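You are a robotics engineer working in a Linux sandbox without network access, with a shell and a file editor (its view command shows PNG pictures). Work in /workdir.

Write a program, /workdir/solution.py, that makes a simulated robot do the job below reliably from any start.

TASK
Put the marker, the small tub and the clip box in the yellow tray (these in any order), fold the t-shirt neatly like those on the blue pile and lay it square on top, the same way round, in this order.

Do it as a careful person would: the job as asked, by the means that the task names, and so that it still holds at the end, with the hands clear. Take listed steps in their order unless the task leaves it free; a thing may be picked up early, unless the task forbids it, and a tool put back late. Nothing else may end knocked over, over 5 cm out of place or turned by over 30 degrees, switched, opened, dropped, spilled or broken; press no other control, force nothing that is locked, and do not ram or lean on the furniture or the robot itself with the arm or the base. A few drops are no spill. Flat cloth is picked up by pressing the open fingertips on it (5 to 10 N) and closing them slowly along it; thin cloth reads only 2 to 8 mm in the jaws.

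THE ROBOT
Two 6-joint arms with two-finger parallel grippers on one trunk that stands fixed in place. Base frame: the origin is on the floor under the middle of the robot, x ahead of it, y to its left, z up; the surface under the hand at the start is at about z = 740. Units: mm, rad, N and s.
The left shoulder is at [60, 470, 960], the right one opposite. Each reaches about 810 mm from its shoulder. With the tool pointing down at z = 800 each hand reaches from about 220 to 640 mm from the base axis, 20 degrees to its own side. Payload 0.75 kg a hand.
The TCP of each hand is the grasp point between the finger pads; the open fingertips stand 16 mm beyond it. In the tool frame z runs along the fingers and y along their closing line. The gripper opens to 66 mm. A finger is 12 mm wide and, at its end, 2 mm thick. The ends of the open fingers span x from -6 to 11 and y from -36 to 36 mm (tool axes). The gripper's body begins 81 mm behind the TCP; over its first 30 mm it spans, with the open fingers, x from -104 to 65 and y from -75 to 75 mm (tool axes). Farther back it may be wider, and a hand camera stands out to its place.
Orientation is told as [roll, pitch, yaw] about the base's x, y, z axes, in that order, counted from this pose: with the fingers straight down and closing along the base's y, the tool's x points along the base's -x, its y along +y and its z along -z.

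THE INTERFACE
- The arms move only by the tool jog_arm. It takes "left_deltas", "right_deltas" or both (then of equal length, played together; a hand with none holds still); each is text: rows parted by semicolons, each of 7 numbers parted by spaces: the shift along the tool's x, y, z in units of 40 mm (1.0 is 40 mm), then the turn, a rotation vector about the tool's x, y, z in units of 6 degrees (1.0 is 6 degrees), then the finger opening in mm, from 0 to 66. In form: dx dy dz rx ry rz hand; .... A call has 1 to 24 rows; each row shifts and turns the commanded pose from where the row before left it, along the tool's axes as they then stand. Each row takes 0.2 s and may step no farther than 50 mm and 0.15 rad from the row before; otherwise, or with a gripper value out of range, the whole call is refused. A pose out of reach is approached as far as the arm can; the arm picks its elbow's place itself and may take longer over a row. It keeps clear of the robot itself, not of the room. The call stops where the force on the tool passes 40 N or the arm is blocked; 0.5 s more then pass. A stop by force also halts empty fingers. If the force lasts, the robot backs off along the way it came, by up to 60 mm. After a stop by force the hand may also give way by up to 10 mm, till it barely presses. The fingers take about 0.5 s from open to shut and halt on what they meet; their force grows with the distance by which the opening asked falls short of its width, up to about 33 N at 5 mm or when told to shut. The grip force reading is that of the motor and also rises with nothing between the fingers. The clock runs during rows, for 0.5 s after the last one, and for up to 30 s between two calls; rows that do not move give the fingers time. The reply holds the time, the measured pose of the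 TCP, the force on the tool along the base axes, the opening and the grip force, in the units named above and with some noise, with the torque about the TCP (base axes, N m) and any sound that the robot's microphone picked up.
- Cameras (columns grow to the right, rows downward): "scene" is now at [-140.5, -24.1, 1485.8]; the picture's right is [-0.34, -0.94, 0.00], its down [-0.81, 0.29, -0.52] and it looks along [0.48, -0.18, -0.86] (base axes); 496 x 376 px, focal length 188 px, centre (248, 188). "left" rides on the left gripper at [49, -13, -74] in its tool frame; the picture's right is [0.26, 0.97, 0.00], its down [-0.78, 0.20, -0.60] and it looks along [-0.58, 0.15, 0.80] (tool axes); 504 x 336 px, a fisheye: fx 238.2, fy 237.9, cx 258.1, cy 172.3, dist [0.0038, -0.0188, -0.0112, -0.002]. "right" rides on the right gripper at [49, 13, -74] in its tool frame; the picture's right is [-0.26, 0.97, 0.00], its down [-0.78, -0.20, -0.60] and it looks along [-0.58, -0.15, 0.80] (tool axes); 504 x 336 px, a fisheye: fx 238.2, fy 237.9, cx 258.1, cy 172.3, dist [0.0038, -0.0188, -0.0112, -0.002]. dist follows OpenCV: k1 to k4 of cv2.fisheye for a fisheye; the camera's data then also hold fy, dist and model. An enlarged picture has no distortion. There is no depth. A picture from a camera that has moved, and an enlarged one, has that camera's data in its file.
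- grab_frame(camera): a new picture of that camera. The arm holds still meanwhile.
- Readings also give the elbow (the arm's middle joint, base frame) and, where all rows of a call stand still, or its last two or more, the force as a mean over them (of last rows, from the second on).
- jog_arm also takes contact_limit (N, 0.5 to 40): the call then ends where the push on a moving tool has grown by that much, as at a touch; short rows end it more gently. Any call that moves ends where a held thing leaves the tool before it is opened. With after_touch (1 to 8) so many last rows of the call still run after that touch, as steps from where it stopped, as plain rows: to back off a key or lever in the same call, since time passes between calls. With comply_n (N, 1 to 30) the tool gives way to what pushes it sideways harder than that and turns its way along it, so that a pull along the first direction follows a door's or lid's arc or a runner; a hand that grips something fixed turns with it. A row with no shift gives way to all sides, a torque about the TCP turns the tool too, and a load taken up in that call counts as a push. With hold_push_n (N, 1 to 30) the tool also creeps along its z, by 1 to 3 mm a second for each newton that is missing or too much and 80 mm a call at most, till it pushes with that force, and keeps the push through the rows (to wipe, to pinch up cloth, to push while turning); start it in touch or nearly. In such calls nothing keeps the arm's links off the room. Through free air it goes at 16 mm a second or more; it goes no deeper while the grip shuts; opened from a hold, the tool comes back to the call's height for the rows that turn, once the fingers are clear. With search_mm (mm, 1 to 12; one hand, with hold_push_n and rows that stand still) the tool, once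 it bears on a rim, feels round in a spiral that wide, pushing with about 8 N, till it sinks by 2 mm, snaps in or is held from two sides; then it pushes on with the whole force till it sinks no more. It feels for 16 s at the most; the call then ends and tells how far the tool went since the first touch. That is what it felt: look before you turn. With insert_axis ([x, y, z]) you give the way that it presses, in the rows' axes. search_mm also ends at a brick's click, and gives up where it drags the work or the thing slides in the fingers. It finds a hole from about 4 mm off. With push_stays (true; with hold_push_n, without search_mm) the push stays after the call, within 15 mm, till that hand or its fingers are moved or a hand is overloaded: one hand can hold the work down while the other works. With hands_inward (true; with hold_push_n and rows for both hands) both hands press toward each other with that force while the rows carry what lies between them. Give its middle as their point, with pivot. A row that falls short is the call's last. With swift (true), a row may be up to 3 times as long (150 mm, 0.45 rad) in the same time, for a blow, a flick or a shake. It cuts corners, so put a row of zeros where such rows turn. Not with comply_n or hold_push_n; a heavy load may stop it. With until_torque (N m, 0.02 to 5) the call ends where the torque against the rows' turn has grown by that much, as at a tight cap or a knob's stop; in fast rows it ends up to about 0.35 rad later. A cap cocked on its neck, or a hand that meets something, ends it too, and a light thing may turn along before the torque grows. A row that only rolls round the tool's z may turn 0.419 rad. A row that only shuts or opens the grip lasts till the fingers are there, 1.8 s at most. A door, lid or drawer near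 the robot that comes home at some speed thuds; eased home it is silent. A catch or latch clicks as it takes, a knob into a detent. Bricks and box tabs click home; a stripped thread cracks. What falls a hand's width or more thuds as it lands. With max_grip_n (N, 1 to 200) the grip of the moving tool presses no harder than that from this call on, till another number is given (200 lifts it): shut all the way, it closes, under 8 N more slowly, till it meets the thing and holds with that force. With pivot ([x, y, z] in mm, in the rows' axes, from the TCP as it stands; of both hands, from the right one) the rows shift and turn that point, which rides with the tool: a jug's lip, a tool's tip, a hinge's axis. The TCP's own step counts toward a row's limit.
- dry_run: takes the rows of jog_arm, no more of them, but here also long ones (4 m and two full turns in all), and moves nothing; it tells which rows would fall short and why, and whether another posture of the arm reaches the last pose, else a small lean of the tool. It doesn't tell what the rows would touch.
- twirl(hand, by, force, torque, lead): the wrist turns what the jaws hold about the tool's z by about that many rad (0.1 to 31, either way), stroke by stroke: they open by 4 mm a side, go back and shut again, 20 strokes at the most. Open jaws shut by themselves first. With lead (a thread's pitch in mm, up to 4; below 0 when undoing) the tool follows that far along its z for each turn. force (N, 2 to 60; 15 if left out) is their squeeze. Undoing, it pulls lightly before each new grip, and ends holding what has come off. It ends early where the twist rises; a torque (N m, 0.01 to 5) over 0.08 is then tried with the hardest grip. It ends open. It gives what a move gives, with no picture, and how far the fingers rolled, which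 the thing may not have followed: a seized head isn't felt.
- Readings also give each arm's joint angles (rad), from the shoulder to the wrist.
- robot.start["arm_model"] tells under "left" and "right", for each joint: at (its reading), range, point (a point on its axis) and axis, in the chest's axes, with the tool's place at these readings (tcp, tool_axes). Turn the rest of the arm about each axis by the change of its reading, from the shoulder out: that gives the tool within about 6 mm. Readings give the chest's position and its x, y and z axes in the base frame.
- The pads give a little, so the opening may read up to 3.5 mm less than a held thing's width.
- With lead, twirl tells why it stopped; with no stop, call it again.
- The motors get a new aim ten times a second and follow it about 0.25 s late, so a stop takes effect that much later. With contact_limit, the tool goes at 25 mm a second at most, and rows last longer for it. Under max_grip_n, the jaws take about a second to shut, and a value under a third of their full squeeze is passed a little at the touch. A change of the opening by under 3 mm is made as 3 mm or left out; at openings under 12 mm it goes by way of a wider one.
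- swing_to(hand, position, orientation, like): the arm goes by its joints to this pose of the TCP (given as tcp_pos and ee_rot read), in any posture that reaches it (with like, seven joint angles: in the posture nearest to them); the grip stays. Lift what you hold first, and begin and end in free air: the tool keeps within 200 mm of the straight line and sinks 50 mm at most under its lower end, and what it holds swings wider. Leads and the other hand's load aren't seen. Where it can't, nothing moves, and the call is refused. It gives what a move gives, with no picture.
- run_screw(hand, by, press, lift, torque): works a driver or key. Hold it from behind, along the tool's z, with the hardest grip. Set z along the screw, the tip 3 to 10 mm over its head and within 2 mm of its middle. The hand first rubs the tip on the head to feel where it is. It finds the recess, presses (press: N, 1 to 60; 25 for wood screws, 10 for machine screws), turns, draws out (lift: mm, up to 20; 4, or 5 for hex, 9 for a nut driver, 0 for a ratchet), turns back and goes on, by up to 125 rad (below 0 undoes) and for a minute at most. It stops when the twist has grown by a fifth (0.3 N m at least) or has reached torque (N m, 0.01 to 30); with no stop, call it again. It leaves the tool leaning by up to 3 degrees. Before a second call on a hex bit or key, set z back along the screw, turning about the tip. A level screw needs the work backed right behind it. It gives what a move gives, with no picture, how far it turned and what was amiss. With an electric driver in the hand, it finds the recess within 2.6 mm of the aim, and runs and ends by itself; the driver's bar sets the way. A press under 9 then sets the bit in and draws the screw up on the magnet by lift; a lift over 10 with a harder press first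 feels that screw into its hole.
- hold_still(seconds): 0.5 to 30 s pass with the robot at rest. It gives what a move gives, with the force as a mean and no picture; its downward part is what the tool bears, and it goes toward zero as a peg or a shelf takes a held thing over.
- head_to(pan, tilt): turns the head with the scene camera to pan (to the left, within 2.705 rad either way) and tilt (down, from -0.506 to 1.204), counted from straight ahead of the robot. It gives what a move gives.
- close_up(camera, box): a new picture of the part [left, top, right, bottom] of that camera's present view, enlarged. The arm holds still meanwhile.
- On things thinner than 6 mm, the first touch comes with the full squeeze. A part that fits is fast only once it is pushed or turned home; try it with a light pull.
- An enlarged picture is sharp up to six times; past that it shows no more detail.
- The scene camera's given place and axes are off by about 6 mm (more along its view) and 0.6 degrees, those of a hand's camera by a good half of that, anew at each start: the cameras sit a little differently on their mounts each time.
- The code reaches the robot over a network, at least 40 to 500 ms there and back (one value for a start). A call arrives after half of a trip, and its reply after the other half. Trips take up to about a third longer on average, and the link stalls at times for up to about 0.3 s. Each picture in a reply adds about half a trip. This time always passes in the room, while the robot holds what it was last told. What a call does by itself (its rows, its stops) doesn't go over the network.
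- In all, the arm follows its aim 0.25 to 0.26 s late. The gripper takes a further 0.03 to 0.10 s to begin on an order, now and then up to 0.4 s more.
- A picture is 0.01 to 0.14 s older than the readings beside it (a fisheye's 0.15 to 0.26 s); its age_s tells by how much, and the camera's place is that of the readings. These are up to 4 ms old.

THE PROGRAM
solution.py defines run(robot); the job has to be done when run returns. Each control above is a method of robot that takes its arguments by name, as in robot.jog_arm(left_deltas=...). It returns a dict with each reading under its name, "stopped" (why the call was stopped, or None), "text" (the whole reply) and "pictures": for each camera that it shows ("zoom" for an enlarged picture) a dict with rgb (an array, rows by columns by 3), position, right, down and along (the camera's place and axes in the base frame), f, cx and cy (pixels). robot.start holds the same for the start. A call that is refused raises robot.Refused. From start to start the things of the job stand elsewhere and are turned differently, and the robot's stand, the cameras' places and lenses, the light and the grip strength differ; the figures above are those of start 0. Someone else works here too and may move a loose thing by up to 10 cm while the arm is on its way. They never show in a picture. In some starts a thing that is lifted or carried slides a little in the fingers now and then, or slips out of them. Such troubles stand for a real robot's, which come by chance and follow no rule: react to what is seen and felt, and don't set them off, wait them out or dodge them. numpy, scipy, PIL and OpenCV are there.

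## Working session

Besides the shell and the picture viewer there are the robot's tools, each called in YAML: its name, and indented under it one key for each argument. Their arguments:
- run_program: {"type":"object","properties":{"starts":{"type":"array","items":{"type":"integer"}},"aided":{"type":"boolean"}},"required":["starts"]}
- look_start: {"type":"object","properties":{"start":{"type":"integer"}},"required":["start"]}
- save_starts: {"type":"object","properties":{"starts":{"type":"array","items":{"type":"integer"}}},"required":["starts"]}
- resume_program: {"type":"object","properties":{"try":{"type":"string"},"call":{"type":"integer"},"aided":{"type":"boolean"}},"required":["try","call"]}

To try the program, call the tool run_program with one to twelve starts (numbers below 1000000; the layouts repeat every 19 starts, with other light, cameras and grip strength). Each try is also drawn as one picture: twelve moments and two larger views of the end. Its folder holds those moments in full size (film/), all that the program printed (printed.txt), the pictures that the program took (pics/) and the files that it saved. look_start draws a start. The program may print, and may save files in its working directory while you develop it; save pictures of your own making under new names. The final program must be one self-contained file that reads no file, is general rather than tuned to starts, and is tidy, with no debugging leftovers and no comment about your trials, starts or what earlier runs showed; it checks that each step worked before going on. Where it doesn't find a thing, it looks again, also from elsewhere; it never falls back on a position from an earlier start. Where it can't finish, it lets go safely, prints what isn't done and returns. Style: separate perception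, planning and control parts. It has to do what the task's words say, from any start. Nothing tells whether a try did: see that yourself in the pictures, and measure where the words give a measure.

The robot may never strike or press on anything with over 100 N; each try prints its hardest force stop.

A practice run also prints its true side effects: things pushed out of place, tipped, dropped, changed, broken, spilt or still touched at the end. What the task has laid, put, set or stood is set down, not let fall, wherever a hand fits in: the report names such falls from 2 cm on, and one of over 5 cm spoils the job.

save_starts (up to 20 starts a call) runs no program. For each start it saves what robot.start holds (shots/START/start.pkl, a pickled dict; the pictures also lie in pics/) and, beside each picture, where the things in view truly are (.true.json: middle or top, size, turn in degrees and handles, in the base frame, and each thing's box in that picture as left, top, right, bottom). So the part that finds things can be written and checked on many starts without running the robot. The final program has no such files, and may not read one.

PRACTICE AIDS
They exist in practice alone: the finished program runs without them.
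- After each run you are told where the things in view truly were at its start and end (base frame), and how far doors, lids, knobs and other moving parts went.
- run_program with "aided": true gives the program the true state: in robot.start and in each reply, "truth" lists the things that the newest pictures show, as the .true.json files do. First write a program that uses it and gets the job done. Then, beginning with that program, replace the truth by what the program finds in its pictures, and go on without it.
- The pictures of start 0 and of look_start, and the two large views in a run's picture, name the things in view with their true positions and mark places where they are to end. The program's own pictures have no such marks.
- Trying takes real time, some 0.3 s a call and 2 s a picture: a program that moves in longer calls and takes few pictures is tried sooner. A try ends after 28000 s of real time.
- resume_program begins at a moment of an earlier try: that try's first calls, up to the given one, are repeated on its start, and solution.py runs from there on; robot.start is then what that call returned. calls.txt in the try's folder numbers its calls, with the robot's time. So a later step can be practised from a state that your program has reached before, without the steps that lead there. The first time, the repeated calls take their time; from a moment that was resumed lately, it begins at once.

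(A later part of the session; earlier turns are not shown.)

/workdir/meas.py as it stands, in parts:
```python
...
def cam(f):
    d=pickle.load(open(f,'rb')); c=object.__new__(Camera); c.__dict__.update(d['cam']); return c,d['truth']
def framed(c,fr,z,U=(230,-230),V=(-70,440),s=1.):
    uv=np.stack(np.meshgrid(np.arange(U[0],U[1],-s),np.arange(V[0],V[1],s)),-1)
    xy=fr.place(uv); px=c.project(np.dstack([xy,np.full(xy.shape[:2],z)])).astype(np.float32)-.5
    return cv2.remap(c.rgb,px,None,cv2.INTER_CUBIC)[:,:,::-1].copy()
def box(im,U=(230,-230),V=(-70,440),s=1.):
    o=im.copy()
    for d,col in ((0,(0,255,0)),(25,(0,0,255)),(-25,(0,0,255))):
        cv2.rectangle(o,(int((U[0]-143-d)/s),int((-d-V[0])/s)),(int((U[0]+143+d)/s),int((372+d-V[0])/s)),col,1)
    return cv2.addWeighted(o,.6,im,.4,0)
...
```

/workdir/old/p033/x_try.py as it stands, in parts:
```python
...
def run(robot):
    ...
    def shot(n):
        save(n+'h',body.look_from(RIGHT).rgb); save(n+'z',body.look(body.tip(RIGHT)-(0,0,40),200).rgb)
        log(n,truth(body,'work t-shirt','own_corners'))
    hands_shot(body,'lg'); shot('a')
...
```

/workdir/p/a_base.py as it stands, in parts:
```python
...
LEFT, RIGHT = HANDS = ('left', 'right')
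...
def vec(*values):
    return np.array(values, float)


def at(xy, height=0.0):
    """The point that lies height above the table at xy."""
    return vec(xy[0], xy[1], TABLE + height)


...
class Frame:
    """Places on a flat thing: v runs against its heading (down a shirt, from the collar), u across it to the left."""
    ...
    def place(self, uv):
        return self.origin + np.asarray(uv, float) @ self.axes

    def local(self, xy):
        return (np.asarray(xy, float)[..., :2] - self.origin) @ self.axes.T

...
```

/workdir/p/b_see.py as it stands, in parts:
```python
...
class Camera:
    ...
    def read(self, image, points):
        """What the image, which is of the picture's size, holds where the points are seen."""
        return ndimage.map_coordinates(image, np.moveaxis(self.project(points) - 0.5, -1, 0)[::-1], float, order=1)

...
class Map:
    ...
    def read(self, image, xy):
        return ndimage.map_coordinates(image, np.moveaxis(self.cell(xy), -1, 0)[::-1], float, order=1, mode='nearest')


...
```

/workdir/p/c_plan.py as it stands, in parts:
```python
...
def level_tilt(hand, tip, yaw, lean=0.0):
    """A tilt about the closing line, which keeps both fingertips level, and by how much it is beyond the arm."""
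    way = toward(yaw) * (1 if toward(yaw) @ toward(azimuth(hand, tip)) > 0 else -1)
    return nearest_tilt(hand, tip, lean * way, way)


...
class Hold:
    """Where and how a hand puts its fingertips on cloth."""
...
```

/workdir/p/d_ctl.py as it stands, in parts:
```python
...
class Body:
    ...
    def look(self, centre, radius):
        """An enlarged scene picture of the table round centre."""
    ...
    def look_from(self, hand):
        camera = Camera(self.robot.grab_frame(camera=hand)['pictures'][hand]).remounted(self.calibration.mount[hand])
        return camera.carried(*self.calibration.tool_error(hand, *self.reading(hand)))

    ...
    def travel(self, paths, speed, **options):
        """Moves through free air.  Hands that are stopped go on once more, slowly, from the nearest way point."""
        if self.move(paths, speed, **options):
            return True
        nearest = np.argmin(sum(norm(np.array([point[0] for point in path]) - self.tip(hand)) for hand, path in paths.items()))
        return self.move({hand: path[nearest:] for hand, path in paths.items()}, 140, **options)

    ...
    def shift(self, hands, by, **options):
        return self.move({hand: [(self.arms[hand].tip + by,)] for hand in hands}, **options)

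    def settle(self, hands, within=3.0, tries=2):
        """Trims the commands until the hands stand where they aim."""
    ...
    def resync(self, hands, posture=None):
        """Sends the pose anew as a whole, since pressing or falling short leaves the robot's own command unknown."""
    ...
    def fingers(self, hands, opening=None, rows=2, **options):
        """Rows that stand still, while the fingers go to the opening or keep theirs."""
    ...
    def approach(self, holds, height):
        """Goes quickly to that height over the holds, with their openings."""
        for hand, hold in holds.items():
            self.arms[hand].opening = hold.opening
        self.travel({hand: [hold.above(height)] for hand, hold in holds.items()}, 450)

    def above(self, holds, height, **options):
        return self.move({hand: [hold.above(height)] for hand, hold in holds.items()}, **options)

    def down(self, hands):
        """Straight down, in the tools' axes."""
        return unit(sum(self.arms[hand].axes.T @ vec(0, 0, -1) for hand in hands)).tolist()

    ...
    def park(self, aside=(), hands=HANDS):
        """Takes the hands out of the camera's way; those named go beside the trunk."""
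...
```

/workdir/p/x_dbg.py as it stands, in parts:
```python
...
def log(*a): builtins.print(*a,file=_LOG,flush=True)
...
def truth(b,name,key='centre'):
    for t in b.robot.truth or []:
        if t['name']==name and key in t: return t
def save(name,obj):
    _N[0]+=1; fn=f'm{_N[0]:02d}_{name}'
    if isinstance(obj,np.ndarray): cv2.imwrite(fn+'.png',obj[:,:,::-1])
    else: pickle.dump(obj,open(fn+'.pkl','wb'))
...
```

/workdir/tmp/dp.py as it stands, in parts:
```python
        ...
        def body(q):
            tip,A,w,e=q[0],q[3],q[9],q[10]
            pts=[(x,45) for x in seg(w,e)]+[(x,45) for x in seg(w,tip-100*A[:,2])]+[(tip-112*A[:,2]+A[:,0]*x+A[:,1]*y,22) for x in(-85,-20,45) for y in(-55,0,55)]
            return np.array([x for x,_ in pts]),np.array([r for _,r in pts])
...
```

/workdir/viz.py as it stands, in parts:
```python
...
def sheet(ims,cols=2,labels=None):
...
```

View /workdir/tmp/b.png

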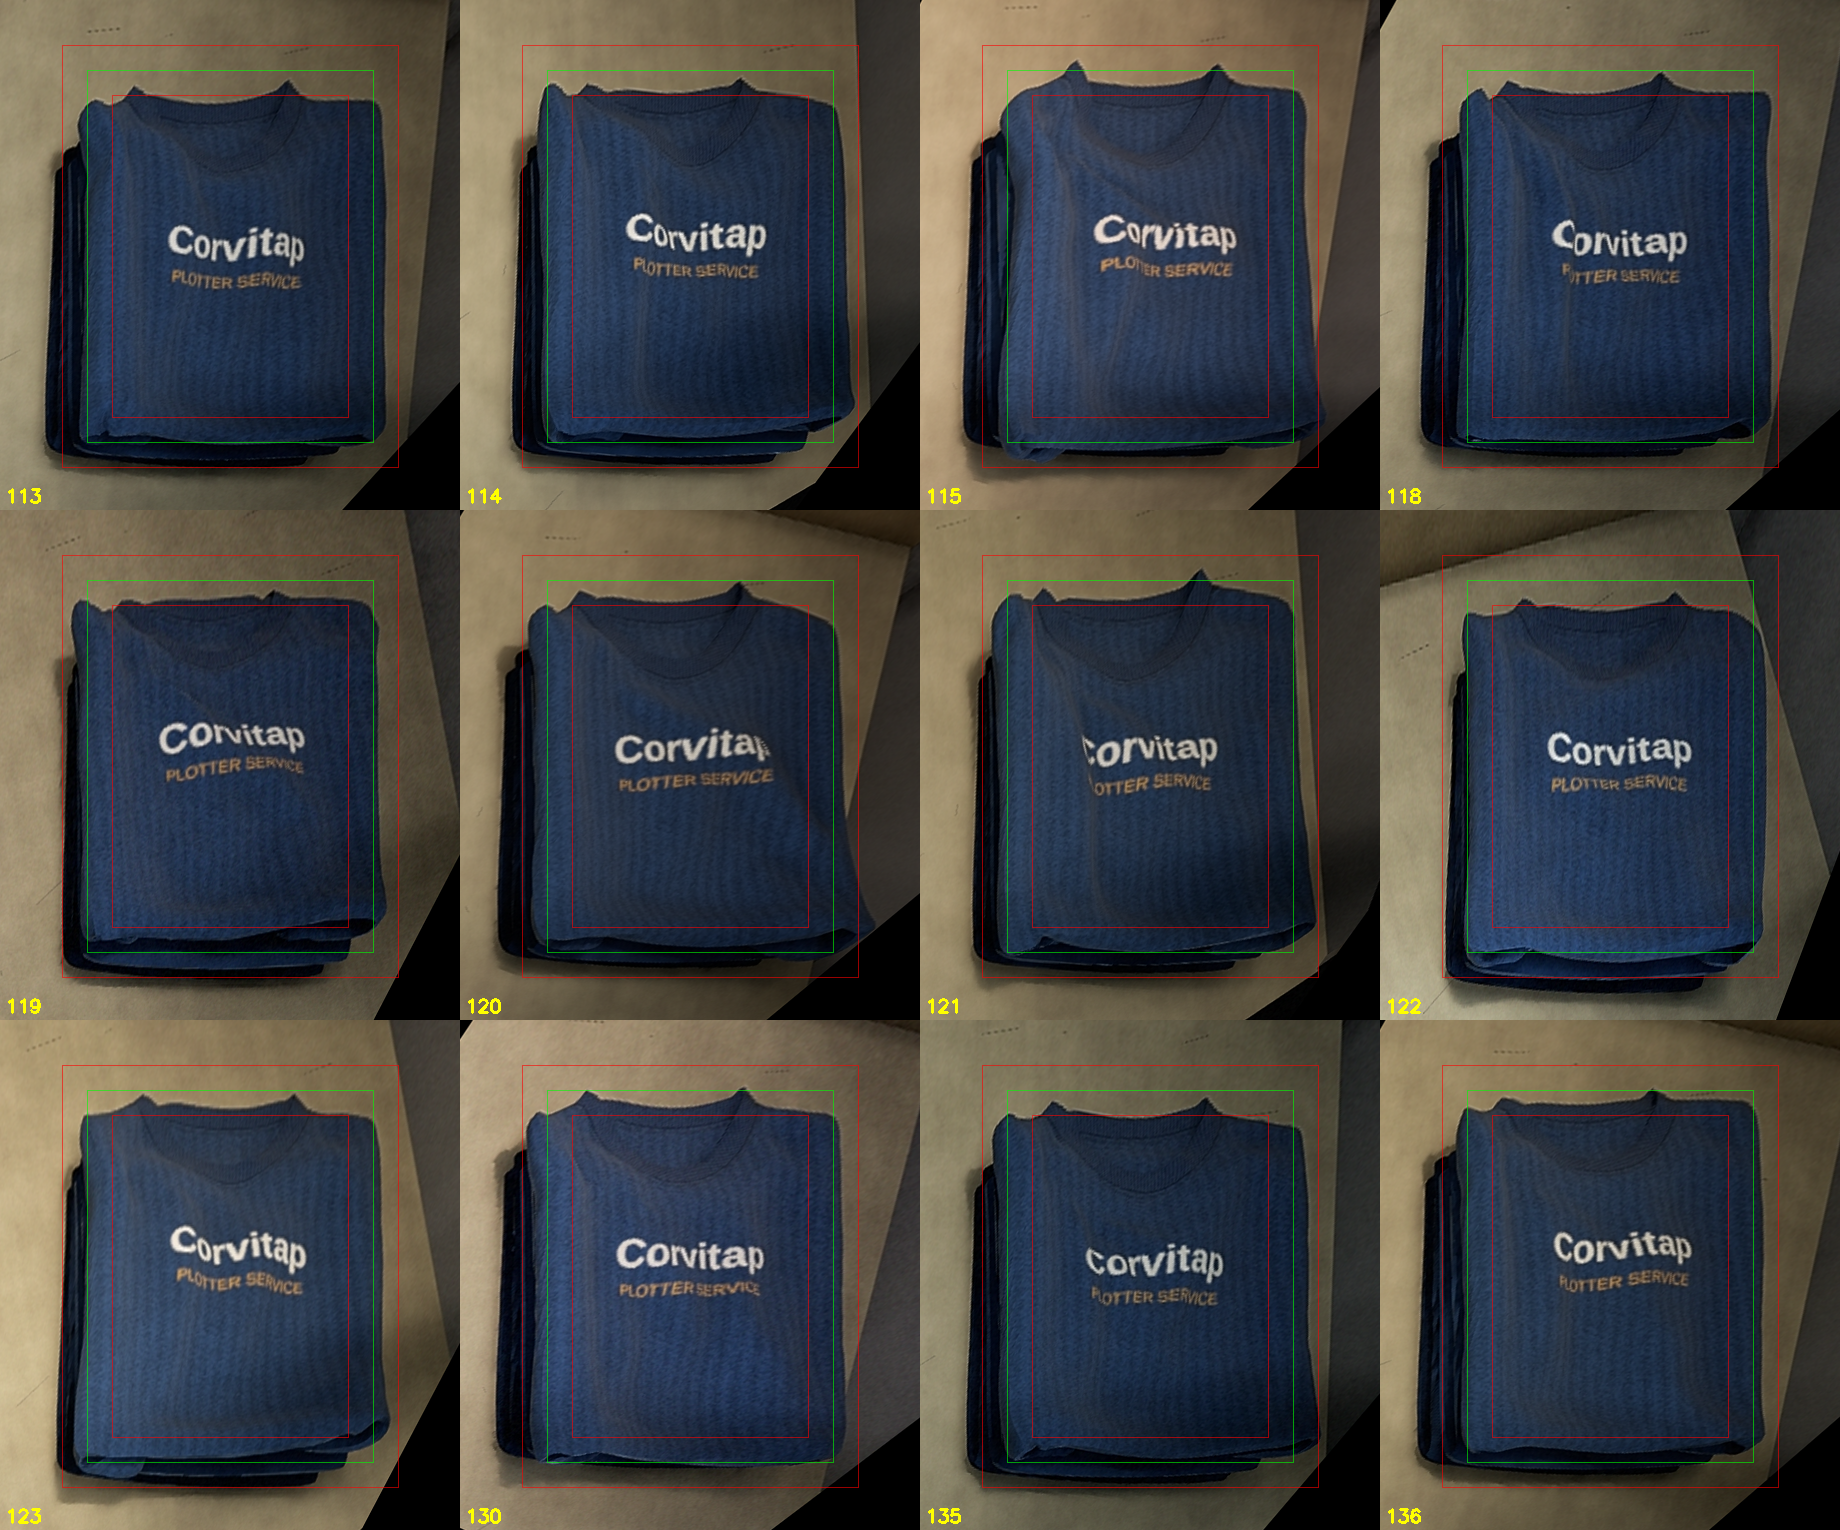

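```bash
cd /workdir && cat p/x_try.py p/x_res.py p/x_v.py mkres.py | cut -c1-260; grep -n "LAID" -B3 runs/039_start120/log.txt runs/039_start121/log.txt runs/039_start115/log.txt | cut -c1-200; grep -n "=> find F" runs/039_start120/log.txt | cut -c1-100
```

```text
BIAS=[0,0]
def steady_path(hand, hold, ridge, tips, turns):
    want,twist=BIAS if hand==LEFT else (0,0)
    roll, pitch = (grid.ravel() for grid in np.meshgrid(np.arange(-100.0, 101, 5), np.arange(-60.0, 61, 5)))
    stands = spin(vec(0,0,twist)) @ spin(np.outer(roll, ridge)) @ spin(np.outer(pitch, np.cross(ridge, (0, 0, 1)))) @ tool_axes(hold.yaw, hold.tilt)
    change = 2 * (np.subtract.outer(roll, roll) ** 2 + np.subtract.outer(pitch, pitch) ** 2)
    awkward = 0.1 * roll ** 2 + np.where(pitch > want, 0.3, 1.0) * (pitch-want) ** 2
    total, sources = change[np.argmin(roll**2+pitch**2)], []
    for tip, turn in zip(tips, turns):
        ways = total + change
        sources.append(ways.argmin(1))
        total = ways.min(1) + awkward + 300 * overreach(hand, tip, spin(vec(0, 0, turn)) @ stands)
    path, best, rp = [], np.argmin(total), []
    for tip, turn, source in zip(tips[::-1], turns[::-1], sources[::-1]):
        path.append((tip, *yaw_and_tilt(spin(vec(0, 0, turn)) @ stands[best], hold.yaw + turn)))
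        rp.append((int(roll[best]),int(pitch[best])))
        best = source[best]
    log('RP',hand,rp[::-1])
    return path[::-1]
_full=run
def run(robot):
    if robot.start['t']<1: return _full(robot)
    body=Body(robot); c=RESUME[min(RESUME,key=lambda t:abs(t-robot.start['t']))]
    body.calibration.scene=np.array(c[0]); body.calibration.arm={h:np.array(v) for h,v in c[1].items()}; body.calibration.mount={h:np.array(v) for h,v in c[2].items()}
    for h in HANDS: body.adopt(h); body.arms[h].opening=40
    body.scene=Camera(robot.grab_frame(camera='scene')['pictures']['scene'])
    pile=Pile(body); pile.frame=pile.home=Frame(c[3][:2],c[3][2]); F=Folding(body,pile)
    trial(body,pile,F)
RESUME={231.8: ([-0.3381, -0.0452, 0.3775, 3.536, 0.0266, -3.7797], {'left': [0.0533, -0.0871, -0.0875, 0.0754, 0.0261, 0.6637, 0.3559, -1.9532, -1.9367], 'right': [0.8262, 0.0934, 0.0208, -2.5788, -2.8461, 5.2961, -8.2212, 2.0002, 0.5307]}, {'left': [0.2339, 
def plan_laying(shirt, fold, holds, pile, skew=0.0):
    """Shows the hanging shirt to the camera, turns it the pile's way round, draws its lower end onto the pile and lays
    the rest back over that.  skew is how much farther up the cloth the left hand holds it than the right one.
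    What the left arm lacks of reach for the drawing is made up for by height."""
    span, middle = holds[LEFT].xy - holds[RIGHT].xy, np.mean([hold.xy for hold in holds.values()], 0)
    level, turn = shirt.local(middle)[1] - fold(0) / 2 - 14, (pile.angle - shirt.angle) % 360
    farthest = at(pile.place((-165, level + norm(span) / 2)), PILE_HEIGHT + DRAWING_HEIGHT)
    short = np.clip(1.5 * (norm(farthest - SHOULDER[LEFT]) - 802), 0, 50)

    def over_pile(u, height, lead=0.0, rise=0.0):
        return pile.place((u, level)), turn - np.degrees(lead / norm(span)), PILE_HEIGHT + height, rise

    return carrying(
        holds, [(middle + (0, 20), 0, 250), ((435, 90), 5, 450), ((400, 60), 60, 470), ((387, 30), 110, 455)],
        [((400, 10), 135, 470, skew), over_pile(110, 470, 0, skew)],
        [over_pile(-50, DRAWING_HEIGHT + 20 + short, 0, skew), over_pile(short - 175, DRAWING_HEIGHT + short, 20, skew)],
        [over_pile(short / 2 - 153, 270, 14, skew), over_pile(-115, 225, 0.2 * skew, skew)],
        [over_pile(-45, 165, 0.5 * skew, 0.8 * skew), over_pile(30, 105, 0.7 * skew, 0.5 * skew)],
        [over_pile(90, 55, 0.7 * skew, 7 + 0.2 * skew), over_pile(120, 27, 0.7 * skew + 3, 11)], stretch=1.02)


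def trial(body,pile,F): F.lay_on_pile()
# mkres.py run:start:call:tag ...   -> p/x_res.py
import sys,pickle,glob,os
R={}
for a in sys.argv[1:]:
    run,st,call,tag=a.split(':'); d=f'runs/{run}_start{st}'
    t=[float(l.split()[1]) for l in open(d+'/calls.txt') if l.split()[0]==call][0]
    c=pickle.load(open((glob.glob(d+'/m01_cal.pkl') or glob.glob(f'cal/{st}.pkl'))[0],'rb'))
    R[t]=(c[0].round(4).tolist(),{h:v.round(4).tolist() for h,v in c[1].items()},{h:v.round(4).tolist() for h,v in c[2].items()},eval(tag))
    print(a,t)
open('p/x_res.py','w').write(f'RESUME={R}\n')
runs/039_start120/log.txt-221-  #208 t=317.9 r=1599 n=2 {} L[337. -14. 794.] e[ -5.   5. -17.] a[ 2.  1. -0.] F[ 3. -4. -2.] w22.1 R[ 583. -132.  798.] e[-2. -1. -2.] a[ 1.  1. -0.] F[0. 1. 2.] w22.1 
runs/039_start120/log.txt-222-  #209 t=319.8 r=1619 n=5 {} L[370.  22. 918.] e[ -2.   1. -26.] a[ 2.  2. -0.] F[-1. -0. -3.] w22.1 R[ 590. -132.  912.] e[ -1.  -3. -29.] a[-1.  2.  0.] F[ 7.  2. -0.] 
runs/039_start120/log.txt-223-  #210 t=322.2 r=1625 n=8 {'swift': True} L[341. 479. 972.] e[ 1. -1. -8.] a[-0.  2.  0.] F[ 5. -0.  2.] w22.1 R[ 344. -478.  971.] e[ 4.  2. -9.] a[0. 1. 1.] F[ 4. -0.  
runs/039_start120/log.txt:224:LAID F(652,-243;-13.6) print in pile frame [ 31.5 -23.5] 7.1
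--
runs/039_start121/log.txt-226-  #211 t=272.7 r=1431 n=2 {} L[332. -13. 797.] e[ -8.   1. -14.] a[ 0.  1. -0.] F[ 0. -0. -1.] w21.6 R[ 584. -129.  797.] e[-3. -2. -4.] a[0. 1. 0.] F[4. 2. 2.] w21.8 
runs/039_start121/log.txt-227-  #212 t=274.4 r=1454 n=5 {} L[369.  22. 918.] e[ -3.   2. -28.] a[ 2.  2. -0.] F[-1.  0. -3.] w21.6 R[ 592. -133.  910.] e[ -3.  -4. -31.] a[-1.  3.  0.] F[ 1. -0. -3.] 
runs/039_start121/log.txt-228-  #213 t=276.7 r=1462 n=8 {'swift': True} L[341. 477. 972.] e[ 1. -3. -8.] a[-0.  2. -0.] F[6. 1. 1.] w21.6 R[ 344. -476.  972.] e[ 4.  4. -8.] a[0. 1. 0.] F[6. 1. 0.] w2
runs/039_start121/log.txt:229:LAID F(631,-259;-21.3) print in pile frame [  9.3 -13.3] 0.5
--
runs/039_start115/log.txt-231-  #219 t=251.4 r=1304 n=2 {} L[332.  -4. 793.] e[ -4.   4. -18.] a[ 1.  1. -0.] F[ 4. -5. -1.] w21.6 R[ 561. -125.  799.] e[-6. -2. -1.] a[1. 0. 0.] F[-10.  -5.  -0.] w22
runs/039_start115/log.txt-232-  #220 t=253.0 r=1328 n=5 {} L[368.  32. 918.] e[ -1.   3. -25.] a[ 2.  2. -0.] F[-1.  0. -2.] w21.6 R[ 576. -125.  912.] e[ -2.  -3. -30.] a[-1.  3.  0.] F[ 4.  2. -2.] 
runs/039_start115/log.txt-233-  #221 t=255.4 r=1334 n=9 {'swift': True} L[342. 476. 973.] e[ 2. -4. -7.] a[-0.  2. -0.] F[4. 0. 2.] w21.6 R[ 341. -479.  973.] e[ 1.  1. -7.] a[0. 1. 1.] F[4. 1. 0.] w2
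runs/039_start115/log.txt:234:LAID F(632,-279;-23.6) print in pile frame [-14.8 -19.7] -3.2
31:=> find F(367,191;-0.4)
51:=> find F(367,191;-0.5)
71:=> find F(367,191;-0.4)
84:=> find F(590,-759;12.4)
87:=> find F(372,190;-0.5)
90:=> find F(372,190;-0.5)
92:=> find F(372,190;-0.5)
106:=> find F(771,468;89.7)
108:=> find F(772,467;89.6)
180:=> find F(590,-759;12.6)
193:=> find F(445,-198;-20.7)
228:=> find F(445,-198;-20.5)
241:=> find F(429,-273;-3.2)
254:=> find F(458,-446;20.9)
265:=> find F(532,-597;27.1)
277:=> find F(588,-753;9.9)
282:=> find F(771,467;89.6)
284:=> find F(772,468;89.8)
299:=> find F(373,188;-0.4)
301:=> find F(373,188;-0.3)
```

```bash
cd /workdir && cp p/x_v.py old/x_v_039.py && cp p/x_try.py old/x_try_039.py && python3 - <<'EOF'
s=open('p/x_try.py').read()
open('p/x_try.py','w').write(s[s.index('_full=run'):])
EOF
cat > p/x_v.py <<'EOF'
def trial(body,pile,F):
    fr=pile.frame
    def report(name):
        body.park()
        body.look(at(fr.origin,59),320); save(name,LOOKS[-1])
        t=truth(body,'work t-shirt'); log('REPORT',name,'top',t['top_z']-779,(fr.local(t['corners'])+(0,186)).round().tolist(),[q[2]-779 for q in t['corners']])
    def side(name):
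        body.travel({RIGHT:[(at((190,-330),190),20,vec(20,10))]},300,opening=66)
        body.fingers([RIGHT]); save(name,body.look_from(RIGHT).rgb)
    def pat(hand,uv,push):
        xy=fr.place(uv); yaw=fr.angle+(90 if hand==RIGHT else -90)*0
        hold=Hold(xy,yaw,level_tilt(hand,at(xy,50),yaw)[0],60)
        body.approach({hand:hold},170); body.above({hand:hold},100); body.settle([hand])
        body.above({hand:hold},62,speed=60)
        body.fingers([hand],rows=8,hold_push_n=push,insert_axis=body.down([hand]))
        body.shift([hand],vec(0,0,110),speed=120); body.resync([hand])
    report('r0'); side('s0')
    pat(RIGHT,(-100,140),5); report('r1'); side('s1')
    pat(RIGHT,(-100,70),5); report('r2')
    pat(RIGHT,(-100,160),10); report('r3'); side('s3')
EOF
grep -E "^(211|214|222) " runs/039_start120/calls.txt | head -1| cut -c1-100; python3 mkres.py "039:120:211:(445,-198,-20.6)" "039:121:214:(440,-195,-21)" && ./mk.sh a_base.py b_see.py b1_things.py b2_cloth.py c_plan.py c1_things.py c2_shirt.py d_ctl.py e_steps.py x_dbg.py x_var.py x_res.py x_try.py x_v.py; grep "=> find F" runs/039_start121/log.txt | sed -n 11,14p
```

```text
211 322.5 s close_up
039:120:211:(445,-198,-20.6) 322.5
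039:121:214:(440,-195,-21) 276.9
=> find F(442,-194;-21.9)
=> find F(442,-194;-21.8)
=> find F(421,-265;-2.1)
=> find F(454,-434;26.2)
```

resume_program:
  try: "runs/039_start120"
  call: 211
  aided: true

```text
start 120: the program ran to its end; ended at 373 s after 39 calls; force stops 0; side effects: tee pile was pushed out of place; picture: runs/040_start120/film.png
truly, at the start (base frame, mm): marker middle [624.0, 192.0, 750.0], turned -71.0 degrees; yellow tray top [365.0, 190.0, 744.0], turned -90.0 degrees; small tub middle [505.0, 253.0, 763.0], turned -78.0 degrees; clip box middle [510.0, 139.0, 754.0], turned -102.0 degrees; work t-shirt middle [543.0, -171.0, 757.0], its own corners (two of the hem, then the upper outer ends) [[769.0, -450.0, 742.0], [291.0, -436.0, 742.0], [457.0, 14.0, 743.0], [637.0, -1.0, 741.0]], the middle of its top edge [566.0, -48.0, 776.0], 49% lying open; yellow tray middle [365.0, 190.0, 755.0], turned -90.0 degrees
truly, at the end (base frame, mm): marker middle [767.0, 509.0, 754.0], turned -2.0 degrees; small tub middle [713.0, 442.0, 767.0], turned -1.0 degrees; clip box middle [812.0, 446.0, 758.0], turned 0.0 degrees; work t-shirt middle [429.0, -198.0, 789.0], its own corners (two of the hem, then the upper outer ends) [[603.0, -170.0, 782.0], [508.0, -250.0, 788.0], [504.0, -182.0, 780.0], [464.0, -258.0, 791.0]], the middle of its top edge [616.0, -254.0, 781.0], 32% lying open; folded blue t-shirt middle [445.0, -200.0, 769.0], turned -111.0 degrees; folded blue t-shirt middle [458.0, -193.0, 749.0], turned -114.0 degrees
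```

```bash
cd /workdir && grep -E "REPORT|hold_push" runs/040_start120/log.txt | cut -c1-250; python3 - <<'EOF'
import sys; sys.path.insert(0,'.')
from meas import *
d='runs/040_start120'
fr=Frame((445,-198),-20.6); fr=Frame(fr.place((0,-186)),fr.angle)
ims=[];lab=[]
for f in sorted(glob.glob(d+'/m*_r?.pkl')):
    c,T=cam(f); ims.append(box(framed(c,fr,795))); lab.append(f[-6:-4])
for f in sorted(glob.glob(d+'/m*_s?.png')):
    im=cv2.imread(f); o=np.zeros((510,460,3),np.uint8); o[:336]=im[:,22:482]; ims.append(o); lab.append(f[-6:-4])
cv2.imwrite('tmp/b.png',sheet(ims,4,lab))
EOF
```

```text
REPORT r0 top 56.0 [[-142.0, 367.0], [-149.0, 30.0], [150.0, 25.0], [145.0, 356.0]] [29.0, 9.0, 8.0, 19.0]
  #9 t=334.9 r=999 n=8 {'hold_push_n': 5, 'insert_axis': [0.0, 0.0, 0.9999999989999999]} R[ 280. -243.  790.] e[  1.  -1. -12.] a[ 0. -0.  0.] F[-0.  1.  6.] w59.6 
REPORT r1 top 42.0 [[-146.0, 368.0], [-151.0, 30.0], [149.0, 24.0], [145.0, 356.0]] [14.0, 6.0, 9.0, 20.0]
  #21 t=350.7 r=1054 n=8 {'hold_push_n': 5, 'insert_axis': [0.0, 0.0, 0.9999999989999999]} R[ 345. -266.  789.] e[  1.   1. -13.] a[ 0. -0. -0.] F[-1.  0.  7.] w59.6 
REPORT r2 top 41.0 [[-146.0, 368.0], [-152.0, 31.0], [148.0, 24.0], [145.0, 356.0]] [14.0, 4.0, 9.0, 20.0]
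  #31 t=364.4 r=1106 n=8 {'hold_push_n': 10, 'insert_axis': [0.0, 0.0, 0.9999999989999999]} R[ 264. -229.  789.] e[  4.   6. -13.] a[ 1. -1. -0.] F[-1. -0. 15.] w59.8 
REPORT r3 top 31.0 [[-148.0, 370.0], [-152.0, 31.0], [148.0, 24.0], [145.0, 356.0]] [8.0, 4.0, 10.0, 20.0]
```

View /workdir/tmp/b.png

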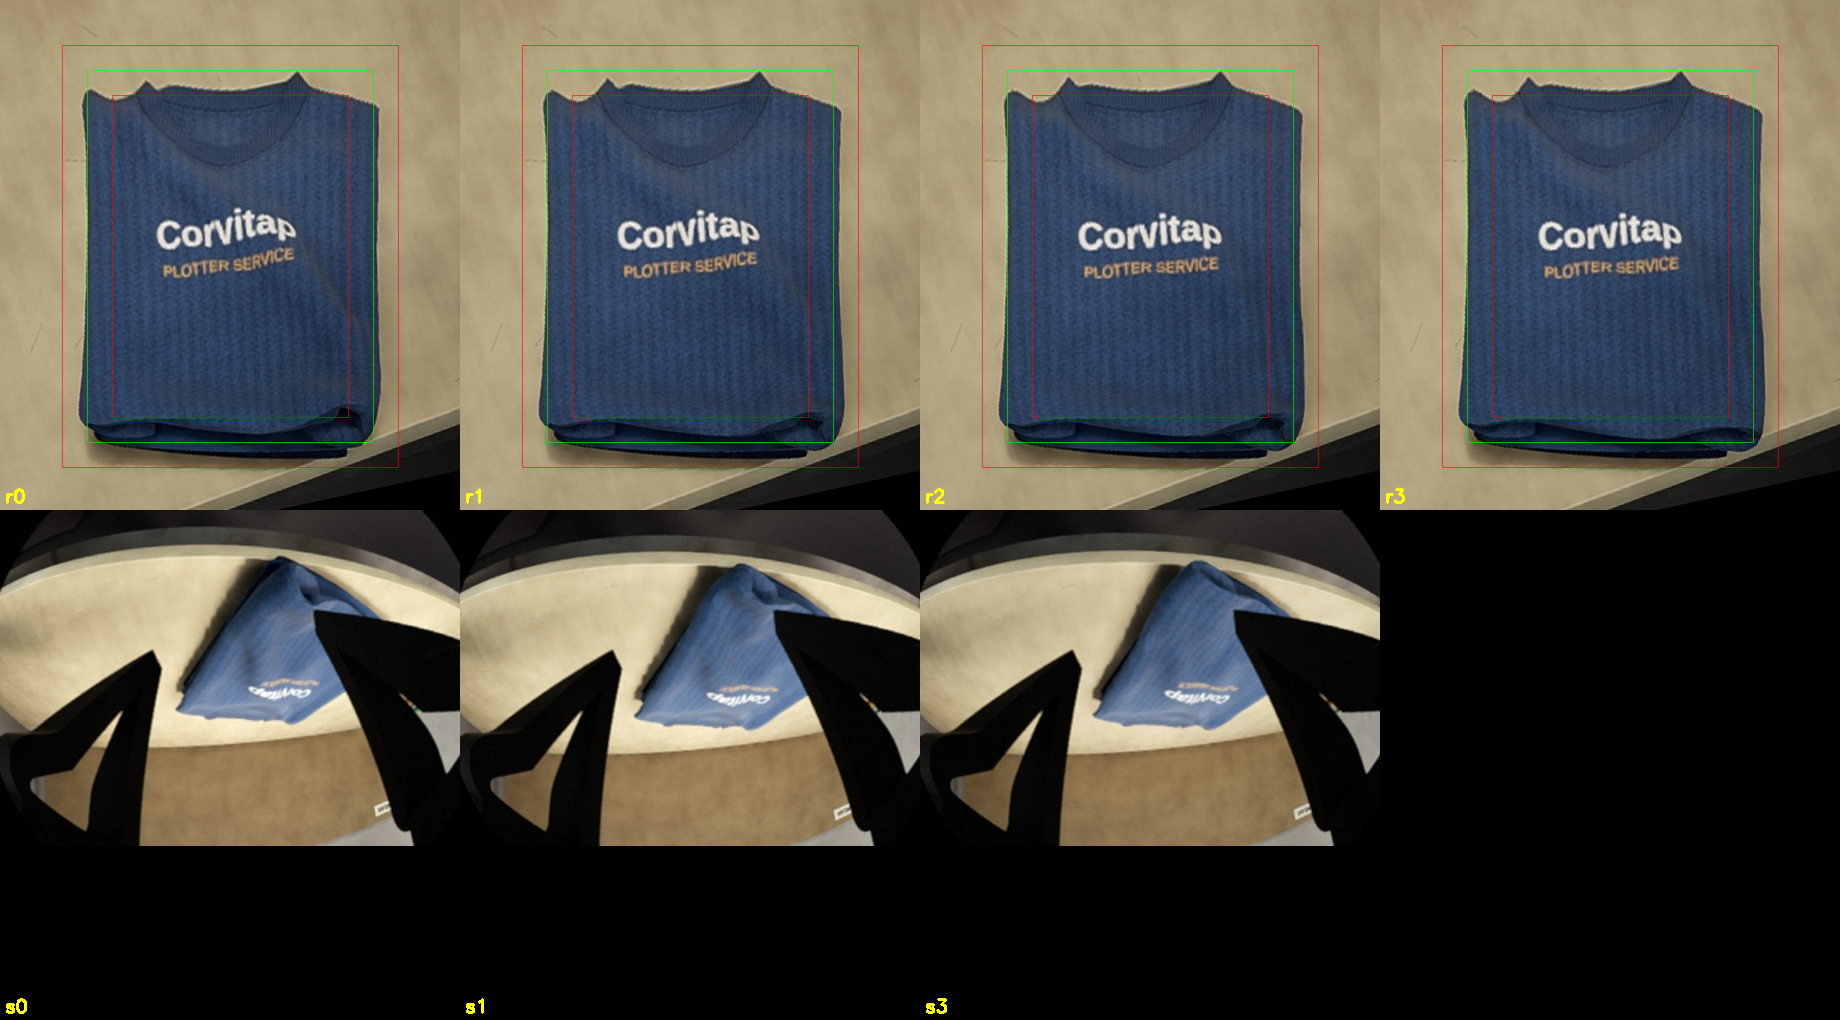

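```bash
cd /workdir && cat > p/x_v.py <<'EOF'
def trial(body,pile,F):
    fr=pile.frame
    def report(name,full=False):
        if full: body.park()
        body.look(at(fr.origin,59),320)
        if full: save(name,LOOKS[-1])
        t=truth(body,'work t-shirt'); log('REPORT',name,'top',t['top_z']-779,'mid',t['centre'][2]-779,(fr.local(t['corners'])+(0,186)).round().tolist(),[q[2]-779 for q in t['corners']])
    def pat(uv,push,first=False):
        hand=RIGHT; xy=fr.place(uv); yaw=fr.angle
        hold=Hold(xy,yaw,level_tilt(hand,at(xy,50),yaw)[0],50)
        if first: body.approach({hand:hold},170)
        body.above({hand:hold},100)
        body.above({hand:hold},52,speed=120)
        body.fingers([hand],rows=4,hold_push_n=push,insert_axis=body.down([hand]))
        body.shift([hand],vec(0,0,70),speed=150); body.resync([hand])
        report(str(uv))
    pat((-100,160),10,True)
    for uv in (-105,90),(-105,10),(-105,-70),(-105,-130): pat(uv,10)
    report('r1',True)
    pat((-5,160),10,True); pat((95,160),10)
    report('r2',True)
    pat((95,80),10,True)
    for uv in (95,0),(95,-80),(95,-130): pat(uv,10)
    report('r3',True)
EOF
./mk.sh a_base.py b_see.py b1_things.py b2_cloth.py c_plan.py c1_things.py c2_shirt.py d_ctl.py e_steps.py x_dbg.py x_var.py x_res.py x_try.py x_v.py
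```

```text
(no output)
```

resume_program:
  try: "runs/039_start120"
  call: 211
  aided: true

```text
start 120: the program ran to its end; ended at 416 s after 76 calls; force stops 0; side effects: tee pile was pushed out of place; picture: runs/041_start120/film.png
truly, at the start (base frame, mm): marker middle [624.0, 192.0, 750.0], turned -71.0 degrees; yellow tray top [365.0, 190.0, 744.0], turned -90.0 degrees; small tub middle [505.0, 253.0, 763.0], turned -78.0 degrees; clip box middle [510.0, 139.0, 754.0], turned -102.0 degrees; work t-shirt middle [543.0, -171.0, 757.0], its own corners (two of the hem, then the upper outer ends) [[769.0, -450.0, 742.0], [291.0, -436.0, 742.0], [457.0, 14.0, 743.0], [637.0, -1.0, 741.0]], the middle of its top edge [566.0, -48.0, 776.0], 49% lying open; yellow tray middle [365.0, 190.0, 755.0], turned -90.0 degrees
truly, at the end (base frame, mm): marker middle [767.0, 509.0, 754.0], turned -2.0 degrees; small tub middle [713.0, 442.0, 767.0], turned -1.0 degrees; clip box middle [812.0, 446.0, 758.0], turned 0.0 degrees; work t-shirt middle [429.0, -199.0, 788.0], its own corners (two of the hem, then the upper outer ends) [[603.0, -170.0, 782.0], [508.0, -250.0, 787.0], [504.0, -182.0, 780.0], [464.0, -259.0, 789.0]], the middle of its top edge [613.0, -258.0, 781.0], 32% lying open; folded blue t-shirt middle [445.0, -200.0, 769.0], turned -111.0 degrees; folded blue t-shirt middle [458.0, -193.0, 749.0], turned -114.0 degrees
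```

```bash
cd /workdir && cat > tmp/pat.py <<'EOF'
import sys; sys.path.insert(0,'.')
from meas import *
ims=[];lab=[]
for a in sys.argv[1:]:
    d,p=a.split(':'); p=eval(p)
    fr=Frame(p[:2],p[2]); fr=Frame(fr.place((0,-186)),fr.angle)
    for f in sorted(glob.glob(d+'/m*_r?.pkl')):
        c,T=cam(f); ims.append(box(framed(c,fr,795))); lab.append(f[-6:-4])
cv2.imwrite('tmp/b.png',sheet(ims,4,lab))
EOF
grep -E "REPORT|hold_push" runs/041_start120/log.txt | sed 's/.insert_axis.: \[[^]]*\]//' | cut -c1-250; python3 tmp/pat.py "runs/041_start120:(445,-198,-20.6)"
```

```text
  #4 t=329.0 r=34 n=4 {'hold_push_n': 10, } R[ 266. -234.  789.] e[ 6.  1. -3.] a[ 0. -1. -1.] F[-2.  1. 14.] w50.2 
REPORT (-100, 160) top 35.0 mid 10.0 [[-149.0, 369.0], [-151.0, 30.0], [149.0, 24.0], [145.0, 356.0]] [10.0, 7.0, 8.0, 19.0]
  #10 t=336.3 r=78 n=4 {'hold_push_n': 10, } R[ 324. -263.  788.] e[ 0.  1. -4.] a[ 0. -0.  0.] F[-2. -1. 15.] w50.2 
REPORT (-105, 90) top 34.0 mid 10.0 [[-149.0, 369.0], [-152.0, 31.0], [149.0, 24.0], [145.0, 356.0]] [9.0, 5.0, 9.0, 20.0]
  #16 t=343.7 r=117 n=4 {'hold_push_n': 10, } R[ 399. -293.  788.] e[ 0. -0. -4.] a[ 0. -0.  0.] F[-2. -0. 12.] w50.2 
REPORT (-105, 10) top 33.0 mid 9.0 [[-149.0, 369.0], [-153.0, 31.0], [148.0, 24.0], [145.0, 356.0]] [8.0, 3.0, 10.0, 20.0]
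  #22 t=351.0 r=148 n=4 {'hold_push_n': 10, } R[ 474. -320.  788.] e[ 1.  1. -4.] a[ 0. -0.  0.] F[-3. -1. 14.] w49.9 
REPORT (-105, -70) top 33.0 mid 9.0 [[-149.0, 369.0], [-155.0, 32.0], [147.0, 23.0], [145.0, 356.0]] [8.0, 3.0, 9.0, 20.0]
  #28 t=358.3 r=175 n=4 {'hold_push_n': 10, } R[ 528. -341.  783.] e[-1.  1. -9.] a[-0.  0. -0.] F[-2. -0. 13.] w50.2 
REPORT (-105, -130) top 33.0 mid 9.0 [[-149.0, 369.0], [-157.0, 33.0], [147.0, 23.0], [145.0, 356.0]] [8.0, 3.0, 9.0, 20.0]
REPORT r1 top 33.0 mid 9.0 [[-149.0, 369.0], [-157.0, 33.0], [147.0, 23.0], [145.0, 356.0]] [8.0, 3.0, 9.0, 20.0]
  #37 t=369.2 r=208 n=4 {'hold_push_n': 10, } R[ 293. -146.  784.] e[-0. -0. -8.] a[ 0. -0. -0.] F[-2. -4. 18.] w50.4 
REPORT (-5, 160) top 33.0 mid 9.0 [[-148.0, 370.0], [-157.0, 33.0], [147.0, 23.0], [145.0, 356.0]] [8.0, 3.0, 9.0, 20.0]
  #43 t=376.7 r=236 n=4 {'hold_push_n': 10, } R[330. -53. 788.] e[ 2.  0. -4.] a[ 0. -0. -0.] F[-1. -1. 11.] w49.7 
REPORT (95, 160) top 33.0 mid 9.0 [[-148.0, 370.0], [-157.0, 33.0], [147.0, 23.0], [144.0, 358.0]] [8.0, 3.0, 9.0, 17.0]
REPORT r2 top 33.0 mid 9.0 [[-148.0, 370.0], [-157.0, 33.0], [147.0, 23.0], [144.0, 358.0]] [8.0, 3.0, 9.0, 17.0]
  #52 t=388.2 r=271 n=4 {'hold_push_n': 10, } R[404. -80. 789.] e[ 0.  0. -3.] a[-0. -0. -0.] F[-1.  0.  7.] w50.0 
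REPORT (95, 80) top 33.0 mid 9.0 [[-148.0, 370.0], [-157.0, 33.0], [147.0, 23.0], [147.0, 355.0]] [8.0, 3.0, 9.0, 18.0]
  #58 t=395.5 r=303 n=4 {'hold_push_n': 10, } R[ 478. -109.  789.] e[-1. -0. -3.] a[-0.  0. -0.] F[-2. -1.  9.] w49.9 
REPORT (95, 0) top 33.0 mid 9.0 [[-148.0, 370.0], [-157.0, 33.0], [147.0, 23.0], [147.0, 355.0]] [8.0, 3.0, 9.0, 18.0]
  #64 t=402.8 r=333 n=4 {'hold_push_n': 10, } R[ 552. -136.  787.] e[-1.  1. -5.] a[ 0. -0.  0.] F[ 2.  2. 16.] w49.9 
REPORT (95, -80) top 33.0 mid 9.0 [[-148.0, 370.0], [-157.0, 32.0], [147.0, 23.0], [147.0, 355.0]] [8.0, 3.0, 9.0, 18.0]
  #70 t=410.2 r=368 n=4 {'hold_push_n': 10, } R[ 600. -155.  790.] e[ 0. -0. -2.] a[ 0. -0. -0.] F[-1.  0. 10.] w49.9 
REPORT (95, -130) top 33.0 mid 9.0 [[-148.0, 370.0], [-157.0, 32.0], [148.0, 24.0], [147.0, 355.0]] [8.0, 3.0, 11.0, 18.0]
REPORT r3 top 33.0 mid 9.0 [[-148.0, 370.0], [-157.0, 32.0], [148.0, 24.0], [147.0, 355.0]] [8.0, 3.0, 11.0, 18.0]
```

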